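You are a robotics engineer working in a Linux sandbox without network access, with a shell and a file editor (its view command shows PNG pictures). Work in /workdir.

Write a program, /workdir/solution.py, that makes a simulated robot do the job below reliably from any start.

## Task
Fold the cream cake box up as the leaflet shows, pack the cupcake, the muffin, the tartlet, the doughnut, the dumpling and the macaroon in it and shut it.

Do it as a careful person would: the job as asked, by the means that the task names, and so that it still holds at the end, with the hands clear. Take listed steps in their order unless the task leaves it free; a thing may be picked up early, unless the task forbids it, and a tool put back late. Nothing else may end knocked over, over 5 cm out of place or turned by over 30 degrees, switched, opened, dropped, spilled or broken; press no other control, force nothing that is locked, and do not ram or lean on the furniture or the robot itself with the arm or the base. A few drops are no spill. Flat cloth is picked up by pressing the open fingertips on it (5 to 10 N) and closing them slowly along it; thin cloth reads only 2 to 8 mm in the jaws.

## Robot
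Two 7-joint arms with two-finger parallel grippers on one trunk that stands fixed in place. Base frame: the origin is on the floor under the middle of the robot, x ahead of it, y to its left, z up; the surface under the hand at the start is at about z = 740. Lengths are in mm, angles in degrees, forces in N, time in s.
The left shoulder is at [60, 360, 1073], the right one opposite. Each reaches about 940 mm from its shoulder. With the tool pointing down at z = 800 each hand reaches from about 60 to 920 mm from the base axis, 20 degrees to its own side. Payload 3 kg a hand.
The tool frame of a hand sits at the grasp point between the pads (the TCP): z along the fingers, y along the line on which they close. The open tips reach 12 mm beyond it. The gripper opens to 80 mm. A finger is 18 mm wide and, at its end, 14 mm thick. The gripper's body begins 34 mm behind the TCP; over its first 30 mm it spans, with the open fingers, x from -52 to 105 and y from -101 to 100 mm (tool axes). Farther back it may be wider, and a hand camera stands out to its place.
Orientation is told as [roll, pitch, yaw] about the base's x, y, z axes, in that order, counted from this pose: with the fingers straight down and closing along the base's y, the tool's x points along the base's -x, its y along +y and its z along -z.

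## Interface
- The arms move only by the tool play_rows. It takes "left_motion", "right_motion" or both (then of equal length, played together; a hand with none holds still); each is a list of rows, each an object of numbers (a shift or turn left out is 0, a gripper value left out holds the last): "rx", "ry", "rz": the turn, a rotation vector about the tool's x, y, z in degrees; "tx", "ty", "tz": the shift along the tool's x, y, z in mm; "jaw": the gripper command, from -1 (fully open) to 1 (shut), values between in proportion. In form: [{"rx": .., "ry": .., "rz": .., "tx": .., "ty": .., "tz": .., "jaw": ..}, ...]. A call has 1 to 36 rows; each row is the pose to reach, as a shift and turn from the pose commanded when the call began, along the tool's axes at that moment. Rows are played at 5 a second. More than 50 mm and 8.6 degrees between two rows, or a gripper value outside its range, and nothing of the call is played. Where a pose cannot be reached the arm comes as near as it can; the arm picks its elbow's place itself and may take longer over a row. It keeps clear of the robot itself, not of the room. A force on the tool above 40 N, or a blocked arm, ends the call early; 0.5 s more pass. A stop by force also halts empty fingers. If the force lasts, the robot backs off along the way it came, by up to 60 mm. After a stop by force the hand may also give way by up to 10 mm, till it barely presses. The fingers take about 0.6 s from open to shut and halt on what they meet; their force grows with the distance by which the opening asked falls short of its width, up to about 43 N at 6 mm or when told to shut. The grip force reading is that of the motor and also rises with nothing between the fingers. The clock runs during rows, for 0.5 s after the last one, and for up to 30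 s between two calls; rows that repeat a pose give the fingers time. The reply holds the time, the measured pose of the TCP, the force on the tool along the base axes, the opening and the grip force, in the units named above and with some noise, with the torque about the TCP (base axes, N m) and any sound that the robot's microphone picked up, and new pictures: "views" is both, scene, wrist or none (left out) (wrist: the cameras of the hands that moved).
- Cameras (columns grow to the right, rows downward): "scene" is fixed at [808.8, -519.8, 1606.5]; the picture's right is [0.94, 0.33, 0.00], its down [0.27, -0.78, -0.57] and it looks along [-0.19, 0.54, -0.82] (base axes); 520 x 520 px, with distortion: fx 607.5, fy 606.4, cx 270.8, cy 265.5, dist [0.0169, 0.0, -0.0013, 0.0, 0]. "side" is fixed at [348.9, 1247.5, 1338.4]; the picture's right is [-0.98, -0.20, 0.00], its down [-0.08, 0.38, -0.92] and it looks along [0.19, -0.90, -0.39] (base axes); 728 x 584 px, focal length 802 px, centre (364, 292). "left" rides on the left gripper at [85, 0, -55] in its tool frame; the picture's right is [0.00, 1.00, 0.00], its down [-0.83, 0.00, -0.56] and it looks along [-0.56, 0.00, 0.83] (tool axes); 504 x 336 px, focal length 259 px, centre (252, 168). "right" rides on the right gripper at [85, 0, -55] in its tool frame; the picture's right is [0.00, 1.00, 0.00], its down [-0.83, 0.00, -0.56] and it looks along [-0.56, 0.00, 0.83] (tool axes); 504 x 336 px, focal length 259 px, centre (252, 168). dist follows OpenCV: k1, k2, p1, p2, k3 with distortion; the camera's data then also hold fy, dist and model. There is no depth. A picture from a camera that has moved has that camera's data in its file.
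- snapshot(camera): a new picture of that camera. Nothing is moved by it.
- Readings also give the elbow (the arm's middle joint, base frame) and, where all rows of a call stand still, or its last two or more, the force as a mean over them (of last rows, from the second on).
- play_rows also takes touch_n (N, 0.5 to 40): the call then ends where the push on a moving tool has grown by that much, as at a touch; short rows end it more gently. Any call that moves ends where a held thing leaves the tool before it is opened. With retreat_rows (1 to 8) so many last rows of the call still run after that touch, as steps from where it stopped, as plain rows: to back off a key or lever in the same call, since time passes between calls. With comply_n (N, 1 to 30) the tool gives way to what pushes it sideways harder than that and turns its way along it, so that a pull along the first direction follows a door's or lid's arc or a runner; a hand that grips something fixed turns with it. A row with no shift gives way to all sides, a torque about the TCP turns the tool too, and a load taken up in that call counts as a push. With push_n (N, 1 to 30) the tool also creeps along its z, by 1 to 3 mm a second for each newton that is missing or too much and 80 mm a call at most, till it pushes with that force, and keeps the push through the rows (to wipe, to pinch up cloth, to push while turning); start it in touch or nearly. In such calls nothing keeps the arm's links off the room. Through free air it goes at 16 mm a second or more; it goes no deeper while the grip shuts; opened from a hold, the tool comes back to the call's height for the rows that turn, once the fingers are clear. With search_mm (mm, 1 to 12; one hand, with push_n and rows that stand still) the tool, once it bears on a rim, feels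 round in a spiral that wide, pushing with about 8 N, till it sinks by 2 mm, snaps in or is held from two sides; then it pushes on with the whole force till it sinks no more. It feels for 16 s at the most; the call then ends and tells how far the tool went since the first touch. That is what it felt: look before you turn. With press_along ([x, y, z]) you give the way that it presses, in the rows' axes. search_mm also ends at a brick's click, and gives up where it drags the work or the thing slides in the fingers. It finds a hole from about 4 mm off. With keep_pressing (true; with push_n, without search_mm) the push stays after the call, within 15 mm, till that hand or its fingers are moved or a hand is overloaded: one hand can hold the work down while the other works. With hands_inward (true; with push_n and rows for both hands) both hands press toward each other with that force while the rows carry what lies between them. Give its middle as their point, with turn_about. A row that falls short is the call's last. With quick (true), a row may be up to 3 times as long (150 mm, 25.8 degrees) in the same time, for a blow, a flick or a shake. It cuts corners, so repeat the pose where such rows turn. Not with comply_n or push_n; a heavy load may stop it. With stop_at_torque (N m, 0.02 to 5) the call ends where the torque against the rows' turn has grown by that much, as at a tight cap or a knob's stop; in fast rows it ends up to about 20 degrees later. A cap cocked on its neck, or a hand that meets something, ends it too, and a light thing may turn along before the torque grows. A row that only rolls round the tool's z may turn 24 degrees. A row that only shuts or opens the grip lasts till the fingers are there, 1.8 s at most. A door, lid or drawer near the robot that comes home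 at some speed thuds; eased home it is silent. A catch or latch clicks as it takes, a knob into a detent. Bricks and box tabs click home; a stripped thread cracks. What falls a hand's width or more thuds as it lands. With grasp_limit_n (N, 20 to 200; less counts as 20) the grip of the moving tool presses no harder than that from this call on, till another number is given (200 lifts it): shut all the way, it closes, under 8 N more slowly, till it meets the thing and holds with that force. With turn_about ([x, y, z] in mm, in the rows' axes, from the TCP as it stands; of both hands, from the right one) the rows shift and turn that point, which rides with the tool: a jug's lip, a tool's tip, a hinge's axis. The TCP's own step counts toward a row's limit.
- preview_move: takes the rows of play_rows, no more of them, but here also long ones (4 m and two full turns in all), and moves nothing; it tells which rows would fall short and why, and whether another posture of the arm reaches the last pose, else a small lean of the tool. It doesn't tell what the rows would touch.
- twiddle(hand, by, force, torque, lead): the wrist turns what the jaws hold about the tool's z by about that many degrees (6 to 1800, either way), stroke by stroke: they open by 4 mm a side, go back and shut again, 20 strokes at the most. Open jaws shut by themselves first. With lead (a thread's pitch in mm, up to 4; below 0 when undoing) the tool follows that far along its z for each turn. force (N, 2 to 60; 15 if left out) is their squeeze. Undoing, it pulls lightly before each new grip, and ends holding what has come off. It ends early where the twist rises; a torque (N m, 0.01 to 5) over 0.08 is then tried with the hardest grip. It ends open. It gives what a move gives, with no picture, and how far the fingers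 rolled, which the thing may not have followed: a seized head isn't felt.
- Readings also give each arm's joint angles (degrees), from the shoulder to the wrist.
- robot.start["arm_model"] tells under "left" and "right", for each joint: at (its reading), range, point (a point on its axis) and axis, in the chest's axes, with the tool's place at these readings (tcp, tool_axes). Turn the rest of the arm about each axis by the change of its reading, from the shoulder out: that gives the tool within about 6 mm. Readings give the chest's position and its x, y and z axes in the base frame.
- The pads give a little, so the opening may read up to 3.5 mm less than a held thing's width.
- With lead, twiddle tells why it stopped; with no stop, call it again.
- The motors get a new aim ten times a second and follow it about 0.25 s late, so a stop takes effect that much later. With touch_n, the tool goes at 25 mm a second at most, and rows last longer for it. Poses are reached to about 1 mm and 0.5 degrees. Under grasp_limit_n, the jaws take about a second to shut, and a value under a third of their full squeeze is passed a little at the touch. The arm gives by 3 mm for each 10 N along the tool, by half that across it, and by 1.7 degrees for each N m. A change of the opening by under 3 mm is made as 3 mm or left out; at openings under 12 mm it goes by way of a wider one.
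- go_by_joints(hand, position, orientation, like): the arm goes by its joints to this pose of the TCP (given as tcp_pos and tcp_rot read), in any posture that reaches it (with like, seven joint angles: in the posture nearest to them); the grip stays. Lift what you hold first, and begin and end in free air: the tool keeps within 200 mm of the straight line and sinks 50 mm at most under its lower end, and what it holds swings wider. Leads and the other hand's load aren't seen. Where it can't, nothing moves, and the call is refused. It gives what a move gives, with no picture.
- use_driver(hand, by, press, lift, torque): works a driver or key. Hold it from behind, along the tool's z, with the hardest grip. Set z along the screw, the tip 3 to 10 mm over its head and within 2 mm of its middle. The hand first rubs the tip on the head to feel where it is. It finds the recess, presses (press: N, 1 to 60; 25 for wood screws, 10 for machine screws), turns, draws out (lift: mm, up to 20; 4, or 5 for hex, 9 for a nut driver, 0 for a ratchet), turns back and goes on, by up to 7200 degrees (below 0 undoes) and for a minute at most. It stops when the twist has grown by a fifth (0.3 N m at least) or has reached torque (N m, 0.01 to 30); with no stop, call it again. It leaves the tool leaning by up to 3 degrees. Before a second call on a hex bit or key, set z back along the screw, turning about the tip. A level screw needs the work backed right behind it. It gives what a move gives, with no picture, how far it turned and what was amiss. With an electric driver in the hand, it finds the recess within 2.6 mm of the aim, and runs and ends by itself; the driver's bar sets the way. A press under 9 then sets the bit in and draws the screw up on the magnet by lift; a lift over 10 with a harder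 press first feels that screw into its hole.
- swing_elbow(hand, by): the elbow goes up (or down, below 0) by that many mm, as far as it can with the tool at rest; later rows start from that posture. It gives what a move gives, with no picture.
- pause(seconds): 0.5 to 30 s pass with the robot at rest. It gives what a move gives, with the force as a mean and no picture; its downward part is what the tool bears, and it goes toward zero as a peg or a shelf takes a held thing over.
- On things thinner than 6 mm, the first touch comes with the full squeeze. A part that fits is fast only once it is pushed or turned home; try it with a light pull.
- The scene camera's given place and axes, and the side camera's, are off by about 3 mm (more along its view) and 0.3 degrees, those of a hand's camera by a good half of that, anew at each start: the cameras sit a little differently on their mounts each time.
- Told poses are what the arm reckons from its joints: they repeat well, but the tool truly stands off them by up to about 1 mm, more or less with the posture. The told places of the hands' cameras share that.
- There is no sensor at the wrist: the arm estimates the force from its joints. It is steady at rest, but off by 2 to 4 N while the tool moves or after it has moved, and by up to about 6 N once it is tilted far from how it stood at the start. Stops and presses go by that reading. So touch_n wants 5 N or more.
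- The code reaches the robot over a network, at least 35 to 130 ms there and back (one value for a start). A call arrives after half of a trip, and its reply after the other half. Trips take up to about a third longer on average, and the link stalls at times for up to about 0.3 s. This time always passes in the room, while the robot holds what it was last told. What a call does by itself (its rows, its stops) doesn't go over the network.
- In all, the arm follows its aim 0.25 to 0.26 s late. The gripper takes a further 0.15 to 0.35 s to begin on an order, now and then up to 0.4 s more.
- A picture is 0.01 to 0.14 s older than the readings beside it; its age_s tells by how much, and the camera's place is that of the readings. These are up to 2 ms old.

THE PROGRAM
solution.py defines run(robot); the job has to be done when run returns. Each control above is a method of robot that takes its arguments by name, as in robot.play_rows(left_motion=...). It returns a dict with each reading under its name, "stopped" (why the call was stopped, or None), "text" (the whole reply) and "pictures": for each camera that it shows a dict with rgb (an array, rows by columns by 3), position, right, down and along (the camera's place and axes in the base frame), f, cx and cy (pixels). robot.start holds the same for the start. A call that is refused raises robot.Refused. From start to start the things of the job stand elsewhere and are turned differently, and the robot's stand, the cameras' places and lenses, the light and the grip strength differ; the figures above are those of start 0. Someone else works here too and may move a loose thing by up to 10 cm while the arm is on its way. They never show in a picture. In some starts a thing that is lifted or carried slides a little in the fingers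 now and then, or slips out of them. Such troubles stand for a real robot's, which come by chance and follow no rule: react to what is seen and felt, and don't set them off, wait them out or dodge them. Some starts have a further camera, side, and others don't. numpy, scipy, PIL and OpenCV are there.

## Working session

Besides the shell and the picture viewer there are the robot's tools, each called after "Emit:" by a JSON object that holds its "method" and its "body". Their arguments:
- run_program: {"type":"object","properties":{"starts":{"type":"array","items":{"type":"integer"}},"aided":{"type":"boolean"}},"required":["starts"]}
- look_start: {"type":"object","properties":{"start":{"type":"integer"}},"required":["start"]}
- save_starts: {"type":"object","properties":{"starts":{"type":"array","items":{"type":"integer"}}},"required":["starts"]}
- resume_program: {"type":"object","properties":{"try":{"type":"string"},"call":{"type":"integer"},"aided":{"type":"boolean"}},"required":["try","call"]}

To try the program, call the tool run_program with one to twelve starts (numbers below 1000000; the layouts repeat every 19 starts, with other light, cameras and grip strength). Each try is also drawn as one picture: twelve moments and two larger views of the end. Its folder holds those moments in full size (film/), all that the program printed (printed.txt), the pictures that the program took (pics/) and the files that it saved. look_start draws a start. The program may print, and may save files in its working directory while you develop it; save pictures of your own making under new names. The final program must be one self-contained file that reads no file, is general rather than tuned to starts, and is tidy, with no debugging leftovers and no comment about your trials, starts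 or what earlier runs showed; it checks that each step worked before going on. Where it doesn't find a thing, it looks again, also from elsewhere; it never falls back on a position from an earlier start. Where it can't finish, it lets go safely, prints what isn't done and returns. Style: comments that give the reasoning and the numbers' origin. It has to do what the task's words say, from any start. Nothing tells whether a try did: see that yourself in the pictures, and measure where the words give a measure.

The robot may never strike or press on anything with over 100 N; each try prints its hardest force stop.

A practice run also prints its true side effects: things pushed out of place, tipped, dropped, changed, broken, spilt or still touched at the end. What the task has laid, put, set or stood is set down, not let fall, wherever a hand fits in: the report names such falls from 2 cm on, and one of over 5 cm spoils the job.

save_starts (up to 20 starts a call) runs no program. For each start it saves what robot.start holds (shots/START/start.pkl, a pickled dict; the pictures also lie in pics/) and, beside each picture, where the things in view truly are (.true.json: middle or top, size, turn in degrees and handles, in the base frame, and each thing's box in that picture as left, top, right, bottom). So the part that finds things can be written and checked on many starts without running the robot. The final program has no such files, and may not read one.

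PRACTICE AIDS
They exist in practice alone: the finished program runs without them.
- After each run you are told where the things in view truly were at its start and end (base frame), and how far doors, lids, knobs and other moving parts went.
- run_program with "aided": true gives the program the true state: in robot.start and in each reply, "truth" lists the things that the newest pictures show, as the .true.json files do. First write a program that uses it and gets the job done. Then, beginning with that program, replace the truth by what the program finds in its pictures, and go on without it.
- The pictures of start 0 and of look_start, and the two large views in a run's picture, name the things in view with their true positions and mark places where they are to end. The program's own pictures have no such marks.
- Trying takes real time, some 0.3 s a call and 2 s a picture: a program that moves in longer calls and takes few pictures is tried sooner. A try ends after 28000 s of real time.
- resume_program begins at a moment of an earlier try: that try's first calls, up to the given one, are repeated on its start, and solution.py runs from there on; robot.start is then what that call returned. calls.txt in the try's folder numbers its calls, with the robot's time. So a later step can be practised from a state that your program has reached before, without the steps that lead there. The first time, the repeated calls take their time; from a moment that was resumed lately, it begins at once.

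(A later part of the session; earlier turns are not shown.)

```bash
cd /workdir && cat src/j_job.py src/z_run.py src/f_look.py
```

```text
# ---------------------------------------------------------------------------- the job
class Job(Shutter):
    def keep_looking(self, look):
        for _ in range(3):
            try:
                return look()
            except Setback as setback:
                print('Looking again:', setback)
        raise Unfinished('the work cannot be seen')

    def attempt(self, stroke, *arguments):
        try:
            stroke(*arguments)
        except Setback as setback:
            print('Setback:', setback)
        self.keep_looking(self.look)

    def until(self, done, what, stroke, *arguments, tries=12):
        """Repeats a stroke until it is seen to have worked."""
        for _ in range(tries):
            if not done():
                self.attempt(stroke, *arguments)
        if not done():
            raise Unfinished(what)

    def fold(self, name, enough, stroke, *arguments):
        self.until(lambda: self.box.angles[name] >= enough, f'the {name} does not stay folded', stroke, *arguments)

    def withdraw(self):
        """Lets go, and takes each hand straight up as far as it will go."""
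        for hand in HANDS:
            with suppress(Setback):
                pose = self.aim[hand]._replace(w=min(80, self.pose(hand).w + 8))
                self.move(hand, [pose] * 4 + [at_height(pose, max(pose.p[2], TABLE + 230))], 10)

    def make_room(self):
        for _ in range(3):
            placing = next(self.placings(1.5), None)
            if placing is None:
                break
            self.attempt(self.slide, placing)

    def fold_up(self):
        if self.box.angles['front wall'] < 80:
            self.make_room()
            # A side that stands would be in the way of the hand that holds while the other one is lifted.
            for enough, name in product((18, 77), ('right side', 'left side')):
                self.fold(name, enough, self.fold_side, name)
                if 77 <= self.box.angles[name] < 84:        # leaning out, it would hold its ears up into the inner wall's way
                    self.attempt(self.fold_side, name)
            # Ears left a little open are pushed home by their wall and so lie close against it.
            for (end, rest), side in product((('front', 77), ('back', 84)), HANDS):
                self.fold(f'{side} {end} ear', rest - 15, self.fold_ear, f'{side} {end} ear', rest)
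            self.until(self.locked, 'the front wall does not lock', self.fold_front, tries=18)
        self.make_room()
        for side in HANDS:
            self.fold(side + ' lid wing', 82, self.fold_on_lid, side + ' lid wing')
        # The lid has no catch. It is held by its flap's spring against the inner wall, so that is bent only half way.
        self.fold('lid flap', 30, self.fold_on_lid, 'lid flap')
        # Let go at once, the lid falls back far enough to be out of the way of the packing.
        self.until(lambda: self.box.slope() > 30, 'the lid does not rise', self.raise_lid, 102, 0.5)

    def pack(self):
        self.until(lambda: len(self.boxed) == PASTRIES, 'some pastries are not in the box', self.pack_one, tries=3 * PASTRIES)

    def shut(self):
        # Held well past upright, both creases take a set, which leaves less spring for the flap to hold.
        for _ in range(3):
            if self.box.slope() < 56:
                self.attempt(self.raise_lid, 134, 4)
        self.until(lambda: self.box.slope() > 178, 'the lid does not stay shut', self.shut_lid, tries=4)


def run(robot):
    job = Job(robot)
    steps = [('folding the box', job.fold_up), ('packing the pastries', job.pack), ('shutting the lid', job.shut)]
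    try:
        job.keep_looking(job.survey)
        while steps:
            steps[0][1]()
            steps.pop(0)
        print('The box is folded, packed and shut.')
    except Unfinished as reason:
        print(f'Not done, since {reason}:', ', '.join(name for name, _ in steps))
        job.withdraw()

# ---------------------------------------------------------------------------- keeping track
CAMERAS = ('scene',) + HANDS               # the side camera isn't always there


class Watcher(Planner):
    """Looks where everything is and how far the creases are folded."""

    def __init__(self, robot):
        super().__init__(robot)
        self.mounts = {name: np.zeros(6) for name in CAMERAS}
        self.table = None
        self.leaflet = np.zeros((0, 3))
        self.loose = []                     # pastries on the table
        self.boxed = []                     # pastries in the box
        self.vacant = []                    # where a hand has gone for one in vain
        self.guesses = []                   # what the last stroke may have made of the creases
        self.doubted = None                 # the box as it was thought to lie at the last alarm
        self.holder = None

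    def views(self, *names):
        return [View(name, self.robot.snapshot(camera=name)['pictures'][name], self.mounts[name]) for name in names]

    def let_go(self):
        for hand in HANDS:
            if 0 < self.aim[hand].w < 24:   # a stroke was cut short while it pinched the card
                self.move(hand, [self.aim[hand]._replace(w=34)] * 4)
        if self.holder:
            hand, self.holder = self.holder.hand, None
            here = self.pose(hand)._replace(w=self.aim[hand].w)
            self.move(hand, [here, shifted(here, 8 * UP)], 4)

    def look_from(self, goals):
        legs = self.legs(goals) or self.legs(goals, pinch=9) or self.legs(goals, pinch=20)
        if legs is None:
            self.unwind()
            raise Setback('the arms were in a tangle')
        self.follow(legs)
        self.wait(0.5)
        for hand in goals:
            self.reckon_anew(hand)
        return self.views('scene', *goals)

    def look_out(self):
        """Both hands draw back over the ends of the box and look along it, so that no camera's sight is barred."""
        self.let_go()
        middle = self.box.point(0, 30, 300 if self.box.angles['back wall'] > 30 else 235)
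        return self.look_from({'left': Pose(middle + [0, 200, 0], upright(-90), 80),
                               'right': Pose(middle + [0, -230, 0], upright(90), 80)})

    def look_round(self, reach):
        """Pictures from high up, `reach` mm ahead of the shoulders, that take in the whole table."""
        return self.look_from({hand: Pose(np.array([arm.shoulder[0] + reach, 0.8 * arm.shoulder[1], TABLE + 330]), upright(0), 80)
                               for hand, arm in self.arms.items()})

    def survey(self):
        """Finds everything. The flat blank also serves as a target that shows how the cameras sit."""
        def blank_in(views):
            # From afar, the blank's two ends look much alike.
            both = [fit_box(views, search_box(views, Box(570, 100, yaw), (280, 400, 88))) for yaw in (0, 180)]
            return max(both, key=lambda box: agreement(views, box_shape(box), 4))

        views = [View(name, self.robot.start['pictures'][name], self.mounts[name]) for name in CAMERAS]
        self.box = blank_in(views)
        self.note_leaflet(views)
        views = views[1:] + self.look_round(300)[1:] + self.look_out()
        self.box = fit_box(views, blank_in(views), mounts=True)
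        if not borne_out(views, box_shape(self.box)):
            raise Setback('the blank is not to be seen')
        self.note_leaflet(views)
        self.table = find_table(views)
        self.note_pastries(views)

    def note_leaflet(self, views):
        self.things = self.leaflet = placed(board(np.linspace(0, 1, 16), np.linspace(-1, 1, 22)), *find_leaflet(views, self.box))

    def pastries_in(self, views):
        card = [self.box.place(name, k * along_outline(panel.outline, 10) + (1 - k) * panel.outline.mean(0))
                for name, panel in PANELS.items() for k in (1, 0.7, 0.4, 0.1)]
        return find_pastries(views, np.vstack(card + [self.leaflet]), self.loose, self.vacant)

    def note_pastries(self, views):
        self.loose = self.pastries_in(views)[:PASTRIES - len(self.boxed)]
        self.avoid(self.loose + self.boxed)

    def strike_off(self, views):
        """Forgets the pastries that are seen to be gone, and tells how many they were."""
        count = len(self.loose)
        self.loose = [p for p in self.loose if bare_share(views, placed(circle(14, 15), *p)) < 0.3]
        self.avoid(self.loose + self.boxed)
        return count - len(self.loose)

    def avoid(self, pastries):
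        self.things = np.vstack([self.leaflet] + [pastry_shape(*p)[0] for p in pastries])

    def look(self):
        """Brings all that is known up to date after a stroke."""
        def shape_at(box):
            best = max((box.bent(guess) for guess in self.guesses + [{}]), key=lambda b: agreement(views, box_shape(b), 6))
            return fit_box(views, best, [name for name, angle in best.angles.items()
                                         if name in moved and ('ear' not in name or angle < 25)])

        moved = {name for guess in self.guesses for name in guess}
        moved |= {PANELS[name].parent for name in moved if 'ear' in name}
        views = self.look_out()
        afresh = fit_box(views, search_box(views, self.box, (160, 160, 48)))
        box = max((shape_at(shape_at(x)) for x in (self.box, afresh)), key=lambda x: agreement(views, box_shape(x), 3))
        if not borne_out(views, box_shape(box)):
            raise Setback('the box is not to be made out')
        ears = {name for guess in self.guesses for name, angle in guess.items() if 'ear' in name and angle >= 25}
        self.box = box.bent({name: ear_angle(views[1:], box, name) for name in ears})
        if box.angles['front wall'] > 80:
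            # The wall stays up only with the inner wall tucked down, which also sets the sides and front ears.
            self.box = self.box.bent(TRAY)
            if box.slope() < 60 or len(self.boxed) < PASTRIES:
                self.boxed = find_boxed(views[1:], box)
        self.guesses = []
        self.strike_off(views)
        # Seen at a slant, anything tall may pass for a pastry, so missing ones are sought from above.
        for reach in (300, 480):
            if len(self.loose + self.boxed) < PASTRIES:
                views += self.look_round(reach)
                self.note_pastries(views)
        if self.box.slope() > 160:
            self.look_along_lid()

    def look_along_lid(self):
        """From above, a lid that is a finger's width ajar looks shut. From low behind, it then tops the front wall."""
        views = self.look_from({'left': Pose(self.box.point(0, 230, 100), upright(self.box.yaw - 90, -20), 80)})[1:]
        boxes = [self.box.bent({'back wall': 88, 'lid': lid, 'lid flap': 85}) for lid in range(70, 95)]
        scores = np.array([agreement(views, box_shape(box)) for box in boxes])
        self.box = boxes[np.flatnonzero(scores > scores.max() - 8)[-1]]

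    def confirm(self, *hands):
        """A last, close look before a hand sets to work, in case the box has been moved meanwhile."""
        def shift(box):
            return np.linalg.norm(box.bent(self.box.angles).rim() - self.box.rim(), axis=1).max()

        views = self.views('scene', *hands)
        box = fit_box(views, self.box)
        # The arms hide much of the box, so this look may be 10 mm off, or mislead altogether. It is
        # not heeded if the full look after its last alarm has found the box in its old place.
        misleading, self.doubted = self.doubted and shift(self.doubted) < 5, None
        if not misleading and (shift(box) > 12 or not borne_out(views, box_shape(box), 7)):
            self.doubted = self.box
            raise Setback('the box seems to have been moved')
        return views
```

```bash
cd /workdir && cat src/d_sight.py src/e_plan.py
```

```text
# ---------------------------------------------------------------------------- seeing
# Everything is found by its silhouette against the green table. A shape is a list of convex
# parts, each given by its corners; a placing is x, y and yaw.
PASTRIES = 6
CUP = 23.0             # radius of the pastries' paper cups at their rim
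CUP_HEIGHT = 22.0
# How far a camera may sit from where it is said to: mm and degrees, in its own axes.
MOUNT_SPREAD = {True: [1.7, 1.7, 2.5, 0.17, 0.17, 0.17], False: [3, 3, 6, 0.3, 0.3, 0.3]}


def circle(radius, z, count=24):
    c, s = cos_sin(np.arange(count) * 360 / count)
    return np.c_[radius * c, radius * s, np.full(count, z)]


def placed(points, x, y, yaw=0.0):
    return points @ turn(UP, yaw).T + [x, y, TABLE]


def grid(*axes):
    return np.stack(np.meshgrid(*axes, indexing='ij'), -1).reshape(-1, len(axes)).astype(float)


def board(rise, across):
    """Points on the leaflet, which leans back from the middle of its foot."""
    rise, across = grid(rise, across).T
    return np.c_[rise * 153, across * 212.5, rise * 265]


def box_shape(box):
    parts = [(name, panel.outline) for name, panel in PANELS.items()] + [('inner wall', tab) for tab in TABS]
    return [box.place(name, np.vstack([outline, outline]), np.repeat([0, CARD], len(outline))) for name, outline in parts]


def pastry_shape(x, y):
    return [placed(np.vstack([circle(17.5, 0), circle(CUP, CUP_HEIGHT), circle(12, 27)]), x, y)]


class View:
    """A picture with its camera, and which of its pixels show the table."""

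    def __init__(self, name, picture, mount):
        self.name, self.picture, self.mount = name, picture, mount
        self.axes = np.array([picture[k] for k in ('right', 'down', 'along')], float)
        self.rgb = cv2.GaussianBlur(np.asarray(picture['rgb'], np.float32), (0, 0), 0.7) + 2
        red, green, blue = np.moveaxis(self.rgb, 2, 0)
        # Each camera has its own colour cast, so the table's tint is taken from the picture. On the
        # log scale of green over red, white things lie 0.25 below it and the table's shadows 0.08.
        tint, warmth = np.log(green / red), np.log(green / blue)
        likely = (tint + warmth > 0.36) & (tint > 0.05) & (green > 25)
        usual = [np.median(x[likely]) if likely.mean() > 0.02 else 0.2 for x in (tint, warmth)]
        table = (tint > usual[0] - 0.12) & (abs(warmth - usual[1]) < 0.35) & (green > 18)
        # Green icing that is blurred into its white cup has the same tint, but is half as bright again.
        table &= green < 1.3 * np.percentile(np.r_[green[table], 255], 90)
        self.table = cv2.medianBlur(table.astype(np.uint8), 3).astype(np.float32)
        # About 0 on card in any light, and linear in a blend of colours, so blur doesn't shift its steps.
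        self.greenness = green - np.exp(usual[0] - 0.28) * red

    def project(self, points, mount=None):
        """Pixels of points in the base frame; those behind the lens get NaN."""
        mount = self.mount if mount is None else mount
        d = ((points - self.picture['position']) @ self.axes.T - mount[:3]) @ turn(mount[3:], np.linalg.norm(mount[3:]))
        depth = np.where(d[..., 2] > 15, d[..., 2], np.nan)
        x, y = d[..., 0] / depth, d[..., 1] / depth
        if self.picture.get('dist') is not None:
            k1, k2, p1, p2, k3 = self.picture['dist']
            r = np.minimum(x * x + y * y, 1)
            grow = 1 + r * (k1 + r * (k2 + r * k3)) + 2 * (p1 * y + p2 * x)
            x, y = x * grow + p2 * r, y * grow + p1 * r
        f = self.picture['f']
        return np.stack([f * x + self.picture['cx'], (self.picture.get('fy') or f) * y + self.picture['cy']], -1) - 0.5

    def read(self, image, pixels, outside=np.nan):
        rows, columns = np.nan_to_num([pixels[..., 1], pixels[..., 0]], nan=-9)
        return ndimage.map_coordinates(image, [rows, columns], order=1, cval=outside)

    def silhouette(self, shape, pixels):
        """Points round a shape, as mixes of two corners each and as pixels, and a step outward from each
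        of them. That step is a pixel, or 0.75 mm for what is close to the lens."""
        cover, edges = np.zeros(self.table.shape, np.float32), [np.zeros((0, 2), int)]
        for part in np.split(np.arange(len(pixels)), np.cumsum([len(part) for part in shape])[:-1]):
            if np.isfinite(pixels[part]).all():
                hull = part[cv2.convexHull(pixels[part].astype(np.float32), returnPoints=False).ravel()]
                cv2.fillConvexPoly(cover, np.round(8 * pixels[hull]).astype(np.int32), 1, shift=3)
                edges.append(np.c_[hull, np.roll(hull, -1)])
        edges = np.vstack(edges)
        along = pixels[edges[:, 1]] - pixels[edges[:, 0]]
        lengths = np.linalg.norm(along, axis=1)
        ends = np.cumsum(lengths)
        way = np.arange(1, lengths.sum(), 3.0)
        i = np.searchsorted(ends, way)
        mix = np.zeros((len(i), len(pixels)))
        share = (ends[i] - way) / lengths[i]
        mix[np.arange(len(i))[:, None], edges[i]] = np.c_[share, 1 - share]
        depth = (mix @ np.vstack(shape) - self.picture['position']) @ self.axes[2]
        outward = along[i, ::-1] * [1, -1] * (np.maximum(1, 0.75 * self.picture['f'] / depth) / lengths[i])[:, None]
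        points = mix @ np.nan_to_num(pixels)
        free = self.read(cover, points + 2.5 * outward) < 0.1
        return mix[free], points[free], outward[free]

    def edges(self, points, outward, reach):
        """How far from each point a thing gives way to the table; NaN if it doesn't within that reach."""
        steps = np.arange(-reach - 2, reach + 2.1, 0.5)
        table = self.read(self.table, points[:, None] + steps[:, None] * outward[:, None])
        found = (table[:, :-8] < 0.3) & (table[:, 3:-5] < 0.5) & (table[:, 4:-4] >= 0.5) & (table[:, 8:] > 0.7)
        nearest = steps[4:-4][np.argmin(np.where(found, abs(steps[4:-4]), 99), axis=1)]
        steps = nearest[:, None] + np.arange(-2.5, 2, 0.5)
        slope = np.diff(self.read(self.greenness, points[:, None] + steps[..., None] * outward[:, None]))
        weight = np.maximum(slope, 0.01) ** 2
        return np.where(found.any(1), (weight * (steps[:, 1:] - 0.25)).sum(1) / weight.sum(1), np.nan)

    def verdict(self, shape, reach=2):
        """At how many points of a shape's silhouette there is an edge, and at how many there is bare table."""
        _, points, outward = self.silhouette(shape, self.project(np.vstack(shape)))
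        near = np.nan_to_num(1 - (self.edges(points, outward, reach) / (reach + 1)) ** 2)
        return np.array([near.sum(), (self.read(self.table, points - reach * outward) > 0.5).sum()])


def agreement(views, shape, reach=2):
    return sum(view.verdict(shape, reach) for view in views) @ [1, -1]


def borne_out(views, shape, reach=4):
    edges, bare = sum(view.verdict(shape, reach) for view in views)
    return bare <= 0.15 * edges


def fit(views, shape_of, start, spread, reaches=(10, 7, 4, 3, 3), mounts=False):
    """Adjusts the numbers that make a shape, each known to about `spread`, till its silhouette lies on the
    pictures' edges. With `mounts` the cameras' seats are adjusted too."""
    cameras = {view.name: view.mount for view in views} if mounts else {}
    count = len(start)
    spread = np.concatenate([spread] + [MOUNT_SPREAD[name in HANDS] for name in cameras])
    x = np.concatenate([start, *cameras.values()])
    start = np.r_[start, np.zeros(6 * len(cameras))]
    shape = shape_of(x[:count])

    def pixels_of(x):
        corners, seats = np.vstack(shape_of(x[:count])), dict(zip(cameras, x[count:].reshape(-1, 6)))
        return np.array([view.project(corners, seats.get(view.name)) for view in views])

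    for reach in reaches:
        pixels = pixels_of(x)
        slopes = np.nan_to_num(np.stack([pixels_of(x + 0.01 * step) - pixels for step in np.eye(len(x))], -1) / 0.01)
        A, b = [np.diag(1 / spread)], [(start - x) / spread]
        for view, corners, slope in zip(views, pixels, slopes):
            mix, points, outward = view.silhouette(shape, corners)
            off = view.edges(points, outward, reach)
            # Neighbouring points err alike, so each counts little; far ones may be some other thing's edge.
            weight = np.nan_to_num(0.7 / np.sqrt(1 + (3 * off / reach) ** 2))
            A.append(np.einsum('nk,nkp,n->np', outward, np.tensordot(mix, slope, 1), weight / (outward ** 2).sum(1)))
            b.append(np.nan_to_num(off) * weight)
        x = x + np.linalg.lstsq(np.vstack(A), np.concatenate(b), rcond=None)[0]
    for mount, seat in zip(cameras.values(), x[count:].reshape(-1, 6)):
        mount[:] = seat
    return x[:count]


def search(views, inside, outside, around, span, strictness=1):
    """The placing near `around` that puts the inside points off the table's green and the outside ones on it."""
    points = np.vstack([inside, outside])
    sign = np.r_[np.full(len(inside), -strictness / len(inside)), np.full(len(outside), 1 / len(outside))]
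    step = np.array([20.0, 20.0, 8.0])
    for _ in range(3):
        xs, ys, yaws = (middle + s * np.arange(-np.ceil(w / s), np.ceil(w / s) + 1) for middle, w, s in zip(around, span, step))
        shifts = grid(xs, ys, [0])[:, None]
        scores = sum(np.array([view.read(soft, view.project(placed(points, 0, 0, yaw) + shifts), 0) @ sign for yaw in yaws])
                     for view in views for soft in [cv2.GaussianBlur(view.table, (0, 0), step[0] / 5)])
        k, i = np.unravel_index(np.argmax(scores), scores.shape)
        around, span, step = np.r_[shifts[i, 0, :2], yaws[k]], 1.5 * step, step / 2.5
    return around


def search_box(views, box, span):
    home = Box(0, 0, 0, box.angles)
    inside, outside, footprint = [], [], []
    for name, panel in PANELS.items():
        rim = along_outline(panel.outline, 40)
        outward = np.sign(rim - panel.outline.mean(0))
        inside.append(home.place(name, rim - 5 * outward))
        outside.append(home.place(name, rim + 9 * outward))
        footprint.append(home.place(name, panel.outline)[:, :2].astype(np.float32))
    outside = [p for p in np.vstack(outside) if all(cv2.pointPolygonTest(f, tuple(p[:2]), True) < -4 for f in footprint)]
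    placing = search(views, np.vstack(inside) - home.origin, outside - home.origin, [*box.origin[:2], box.yaw], span)
    return Box(*placing, box.angles)


def fit_box(views, box, creases=(), **options):
    def box_of(x):
        return Box(*x[:3], {**box.angles, **dict(zip(creases, x[3:]))})

    start = np.r_[box.origin[:2], box.yaw, [box.angles[name] for name in creases]]
    return box_of(fit(views, lambda x: box_shape(box_of(x)), start, np.r_[6, 6, 3, [10] * len(creases)], **options))


def ear_angle(views, box, name):
    """A folded ear has card behind it, but its cut edge shows as a thin dark line."""
    outline = PANELS[name].outline
    rim = along_outline(outline, 3)
    rim = rim[(abs(rim[:, 0]) > abs(outline[:, 0]).min() + 4) & (abs(rim[:, 1]) > abs(outline[:, 1]).min() + 12)]
    angles = np.arange(24, 106, 1.5)       # outside this range lie the edges of its neighbours
    points = np.array([box.bent({name: angle}).place(name, rim) for angle in angles])
    score = 0
    for view in views:
        light = np.log(view.rgb[..., 1])
        lines = cv2.morphologyEx(light, cv2.MORPH_BLACKHAT, np.ones((5, 5), np.uint8))
        score = score + np.minimum(view.read(lines, view.project(points), 0), 0.15).mean(1)
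    score = ndimage.gaussian_filter1d(score, 1.5)
    # If the silhouette says that the ear is still open, only a clear line overrules it: stray ones reach 0.03.
    return angles[np.argmax(score)] if box.angles[name] >= 25 or score.max() - np.median(score) > 0.04 else box.angles[name]


def find_leaflet(views, box):
    face = board(np.linspace(0.04, 0.96, 5), np.linspace(-0.95, 0.95, 9))
    around = np.vstack([grid([-10], np.linspace(-200, 200, 12), [0]), grid([0, 30, 60], [-222, 222], [0])])
    placing = search(views, face, around, [*box.origin[:2] + [250, 0], 0], (200, 400, 48), 4)
    return fit(views, lambda x: [placed(board([0, 1], [-1, 1]), *x)], placing, [10, 10, 4])


def plan_view(view, z):
    """Where a picture shows table, drawn as a plan at that height, on the points of PLAN."""
    return view.read(view.table, view.project(PLAN + UP * (TABLE + z)), 0)


PLAN_STEP = 4
PLAN = grid(np.arange(150, 1150, PLAN_STEP), np.arange(-700, 900, PLAN_STEP), [0]).reshape(250, 400, 3)


def find_table(views):
    """The outline of the table top, as far as it is seen."""
    seen = np.max([ndimage.binary_opening(plan_view(view, 0) > 0.5, iterations=4) for view in views], 0)
    labels = ndimage.label(ndimage.binary_dilation(seen, iterations=8))[0] * seen
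    top = PLAN[labels == 1 + np.argmax(np.bincount(labels.ravel(), minlength=2)[1:])]
    return cv2.convexHull(top[:, :2].astype(np.float32))[:, 0]


def find_pastries(views, taken, known, vacant):
    """Round things of a cup's size with table all round them, the surest first, away from the points `taken`
    by other things. Those `known` from before needn't be in sight; spots once found `vacant` need more proof."""
    radius = np.hypot(*(np.mgrid[-8:9, -8:9] * PLAN_STEP))
    masks = [mask / mask.sum() for mask in (radius <= CUP - 10, (radius >= CUP + 2) & (radius <= CUP + 8))]
    votes = [weight * np.exp(-(np.linalg.norm(PLAN[..., :2] - p, axis=2) / width) ** 2)
             for spots, weight, width in ((known, 0.55, 10), (vacant, -0.4, 25)) for p in spots]
    for view in views:
        # A cup hides the table both from its foot's height and from its rim's.
        table = np.maximum(plan_view(view, 0), plan_view(view, CUP_HEIGHT))
        disc, ring = (cv2.filter2D(table, -1, mask, borderType=cv2.BORDER_CONSTANT) for mask in masks)
        # A corner of something large leaves 55 % of the ring free. A camera that sees bare table
        # within speaks against the spot; one whose sight is barred says nothing.
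        votes.append(np.maximum(ring - 0.55, 0) / 0.45 - 3 * disc)
    score, found = np.sum(votes, 0), []
    while score.max() > 0.2 and len(found) < PASTRIES:
        p = PLAN[np.unravel_index(np.argmax(score), score.shape)]
        if np.linalg.norm((taken - p)[:, :2], axis=1).min() > CUP - 5:
            found.append(p[:2])
        score[np.linalg.norm(PLAN - p, axis=2) < 1.7 * CUP] = 0
    return found


def find_boxed(views, box, share=0.45):
    """The pastries in the box: on a plan of it, the edges of colour run round in a circle at a cup's rim."""
    plan = grid(np.arange(-110, 111), np.arange(-90, 91), [CARD + CUP_HEIGHT]).reshape(221, 181, 3) @ box.axes.T + box.origin
    spokes = grid(np.arange(-24, 25), np.arange(-24, 25)).reshape(49, 49, 2) @ [1, 1j]
    ring, scores = (abs(abs(spokes) - 21) < 2) * np.exp(-2j * np.angle(spokes)), []
    for view in views:
        colour = np.log([view.read(channel, view.project(plan)) for channel in np.moveaxis(view.rgb, 2, 0)])
        along_u, along_v = np.nan_to_num(np.gradient(ndimage.gaussian_filter(colour, (0, 1, 1)), axis=(1, 2)))
        run = ((along_u + 1j * along_v) ** 2).sum(0)       # squared, a step up and a step down count alike
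        scores.append(signal.fftconvolve(run / (abs(run) + 0.001), ring / abs(ring).sum(), 'same').real)
    score, found = (np.mean(scores, 0) + np.max(scores, 0)) / 2, []
    while score.max() > share:             # creases and shadows make up less than a third of a circle
        found.append(plan[np.unravel_index(np.argmax(score), score.shape)][:2])
        score[np.linalg.norm(plan[..., :2] - found[-1], axis=2) < 1.7 * CUP] = 0
    return found[:PASTRIES]


def bare_share(views, points):
    """The largest share of these points through which one camera sees the table."""
    return max(view.read(view.table, view.project(points), 0).mean() for view in views)

# ---------------------------------------------------------------------------- keeping clear
Option = namedtuple('Option', 'hand poses cost how')    # one way to do a stroke; it begins at poses[0]
ARM_ROOM = 10          # the elbows' places are foreseen only roughly
HAND_ROOM = 14
THING_ROOM = 6
HOVER = 62             # fingertips this high pass over the walls


def upright(yaw, pitch=0):
    """The tool with level jaws; a pitch above 0 raises its camera."""
    return turn(UP, yaw) @ DOWNWARD @ turn([0, 1, 0], pitch)


def tip_at(point, R, opening, across=0.0):
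    """The pose that puts the lowest edge of the fingertips at a point, `across` from their middle."""
    x = -HALF_FINGER * np.sign(np.round(R[2, 0], 2))
    return Pose(point - R @ [x, across, TIP], R, opening)


def at_height(pose, z):
    return shifted(pose, UP * (z - pose.p[2]))


def crossing(a, b):
    """A cost for hands that pass over to each other's side, where they bar each other's way."""
    left, right = (a, b) if a.hand == 'left' else (b, a)
    return (max(0, right.poses[0].p[1] - left.poses[0].p[1] + 20) / 35) ** 2


def roomy(gaps, wanted):
    """Whether a way keeps its distance, or at least comes no nearer than its ends are."""
    return min(gaps) >= min(wanted, gaps[0] - 2, gaps[-1] - 2)


class Planner(Motion):
    """Chooses among poses, and finds ways to them, so that nothing is touched but the work."""

    def __init__(self, robot):
        super().__init__(robot)
        self.box = None
        self.things = np.zeros((0, 3))      # points on whatever else stands on the table

    def standing(self, boxes=None, spacing=10):
        rim = np.vstack([box.rim(spacing) for box in boxes or [self.box]])
        return rim[rim[:, 2] > TABLE + 7]

    def effort(self, hand, pose):
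        arm = self.arms[hand]
        return abs(arm.yaw(pose) - arm.yaw(self.aim[hand])) / 200 + np.linalg.norm(pose.p - self.aim[hand].p) / 600

    def in_reach(self, options):
        """The options that are in reach, and their arms' spheres."""
        kept, spheres = [], []
        for hand in HANDS:
            own = [x for x in options if x.hand == hand and abs(self.arms[hand].twist(x.poses[0])) < 157]
            if own:
                ok, arm = self.solve(hand, [pose for option in own for pose in option.poses])
                ok = ok.reshape(len(own), -1).all(1)
                kept += [option._replace(cost=option.cost + self.effort(hand, option.poses[0]))
                         for option, good in zip(own, ok) if good]
                spheres += list(arm.reshape(len(own), -1, *arm.shape[1:])[ok])
        return kept, spheres

    def clear_of_things(self, options, walls):
        kept = []
        for option in options:
            gap = min(hand_gap(pose, self.things) for pose in option.poses)
            if gap > THING_ROOM and min(hand_gap(pose, walls, False) for pose in option.poses) > 1:
                kept.append(option._replace(cost=option.cost + max(0, 20 - gap) / 5))
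        return kept

    def pairs(self, strokes, holds, pair_cost, boxes):
        """Yields strokes and holds, the cheapest first, that get along while the card takes the shapes in `boxes`."""
        walls, rim = self.standing(boxes), boxes[0].rim()
        fixed = rim[(rim[:, 2] > TABLE + 7) & (np.linalg.norm(boxes[-1].rim() - rim, axis=1) < 1)]
        strokes, stroke_arms = self.in_reach(self.clear_of_things(strokes, fixed))
        holds, hold_arms = self.in_reach([hold for hold in holds if any(x.hand != hold.hand for x in strokes)])
        ranked = [(stroke.cost + hold.cost + cost, False, i, j)
                  for (i, stroke), (j, hold) in product(enumerate(strokes), enumerate(holds))
                  if hold.hand != stroke.hand and (cost := pair_cost(stroke, hold) + crossing(stroke, hold)) < 10]
        heapq.heapify(ranked)
        skins = {}
        while ranked:
            cost, checked, i, j = heapq.heappop(ranked)
            if checked:
                yield strokes[i], holds[j]
                continue
            if j not in skins:
                pose = holds[j].poses[0]
                free = (all(hand_gap(shifted(pose, UP * z), walls) > 3 for z in (4, 15, 30, 45))
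                        and hand_gap(pose, self.things) > HAND_ROOM)
                skins[j] = hand_points(pose) if free else None
            if skins[j] is None:
                continue
            arms = arm_gap(stroke_arms[i], hold_arms[j][:1]).min()
            hands = min(hand_gap(pose, skins[j]) for pose in strokes[i].poses) if arms > ARM_ROOM else 0
            if hands > HAND_ROOM:
                heapq.heappush(ranked, (cost + max(0, 60 - arms) / 12 + max(0, 30 - hands) / 8, True, i, j))

    def route(self, hand, start, goal, other, pinch):
        """Rows from pose to pose past the other hand: over the walls, and if need be round the arm's own side."""
        arm, home = self.arms[hand], self.home(hand, start).p
        other_arm, skin = self.solve(OTHER[hand], [other])[1], hand_points(other)
        things = np.vstack([self.things, self.standing()])
        # After a stroke it isn't known yet how high the card stands, so a hand that is to go up does so first.
        wanted = 60 * (goal.p[2] > TABLE + 200)
        for side, rise in sorted(product((0, 0.3, 0.6, 1), (0, 60, 150, 260)), key=lambda k: 400 * k[0] + abs(k[1] - wanted)):
            a, b = (at_height(x, max(x.p[2], TABLE + HOVER + TIP + rise)) for x in (start, goal))
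            way = [a] + [arm.carried(x, x.p + side * (home - x.p) * [1, 1, 0]) for x in (a, b)] + [b, goal]
            way = [x for x, before in zip(way, [start] + way)
                   if not (np.allclose(x.p, before.p) and np.allclose(x.R, before.R))]
            way = [x._replace(w=start.w) if x is a else x for x in way] or [goal]
            poses = [start] + self.rows(hand, way, 18, start)
            ok, spheres = self.solve(hand, poses)
            if ((~ok[np.argmax(ok):]).sum() < 2 + pinch and roomy(arm_gap(spheres, other_arm), ARM_ROOM - pinch)
                    and roomy([hand_gap(pose, skin) for pose in poses], HAND_ROOM + 8 - pinch)
                    and roomy([hand_gap(pose, things) for pose in poses], THING_ROOM + 6 - pinch)):
                return way
        return None

    def home(self, hand, like):
        """A place to wait, on the arm's own side, well off the tray and higher than the open lid."""
        arm = self.arms[hand]
        y = max(1.15 * arm.shoulder[1], self.box.origin[1] + 0.9 * arm.shoulder[1], key=abs)
        level = like._replace(R=upright(arm.yaw(like) - 0.15 * arm.twist(like)))
        return arm.carried(level, np.array([arm.shoulder[0] + 370, y, TABLE + 280]))

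    def legs(self, goals, keep=(), pinch=0):
        """Moves, one hand at a time, to the goals; a hand that is not to keep still may step aside first.
        To get out of a tight spot, the margins are cut by `pinch` mm."""
        free = [hand for hand in HANDS if hand not in keep]
        for aside, order in product([()] + [(hand,) for hand in free] + list(permutations(free, 2)), permutations(goals)):
            at, legs = {hand: self.pose(hand) if hand in keep else self.aim[hand] for hand in HANDS}, []
            for hand, goal in ([(hand, self.home(hand, goals.get(hand, at[hand]))) for hand in aside]
                               + [(hand, goals[hand]) for hand in order]):
                way = self.route(hand, at[hand], goal, at[OTHER[hand]], pinch)
                if way is None:
                    break
                at[hand] = goal
                legs.append((hand, way))
            else:
                if self.rehearse(legs):
                    return legs
        return None

    def follow(self, legs):
        """The arms lag and cut corners, so they dwell after rising and before coming down."""
        for hand, way in legs:
            top = way[-2] if len(way) > 1 else self.aim[hand]
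            self.move(hand, way[:-1][:1] + way[:-1] + [top] * 2 + self.rows(hand, way[-1:], 22, top))

    def unwind(self):
        """A wrist that has passed its straight pose may have flipped over. Only a move by the joints undoes that."""
        for hand in HANDS:
            with suppress(Setback):
                self.move(hand, [at_height(self.aim[hand], TABLE + 300)], 20)
        for hand in HANDS:
            with suppress(Setback, self.robot.Refused):
                self.take(self.robot.go_by_joints(hand=hand, position=self.home(hand, self.aim[hand]).p.tolist(),
                                                  orientation=[0, 0, 0], like=self.robot.start['arm_model'][hand]['at']))
            self.reckon_anew(hand)

    def travel(self, hand, goal, keep=()):
        legs = self.legs({hand: goal}, keep) or self.legs({hand: goal}, keep, 9)
        if legs is None:
            raise Setback(f'there is no free way for the {hand} hand')
        self.follow(legs)
```

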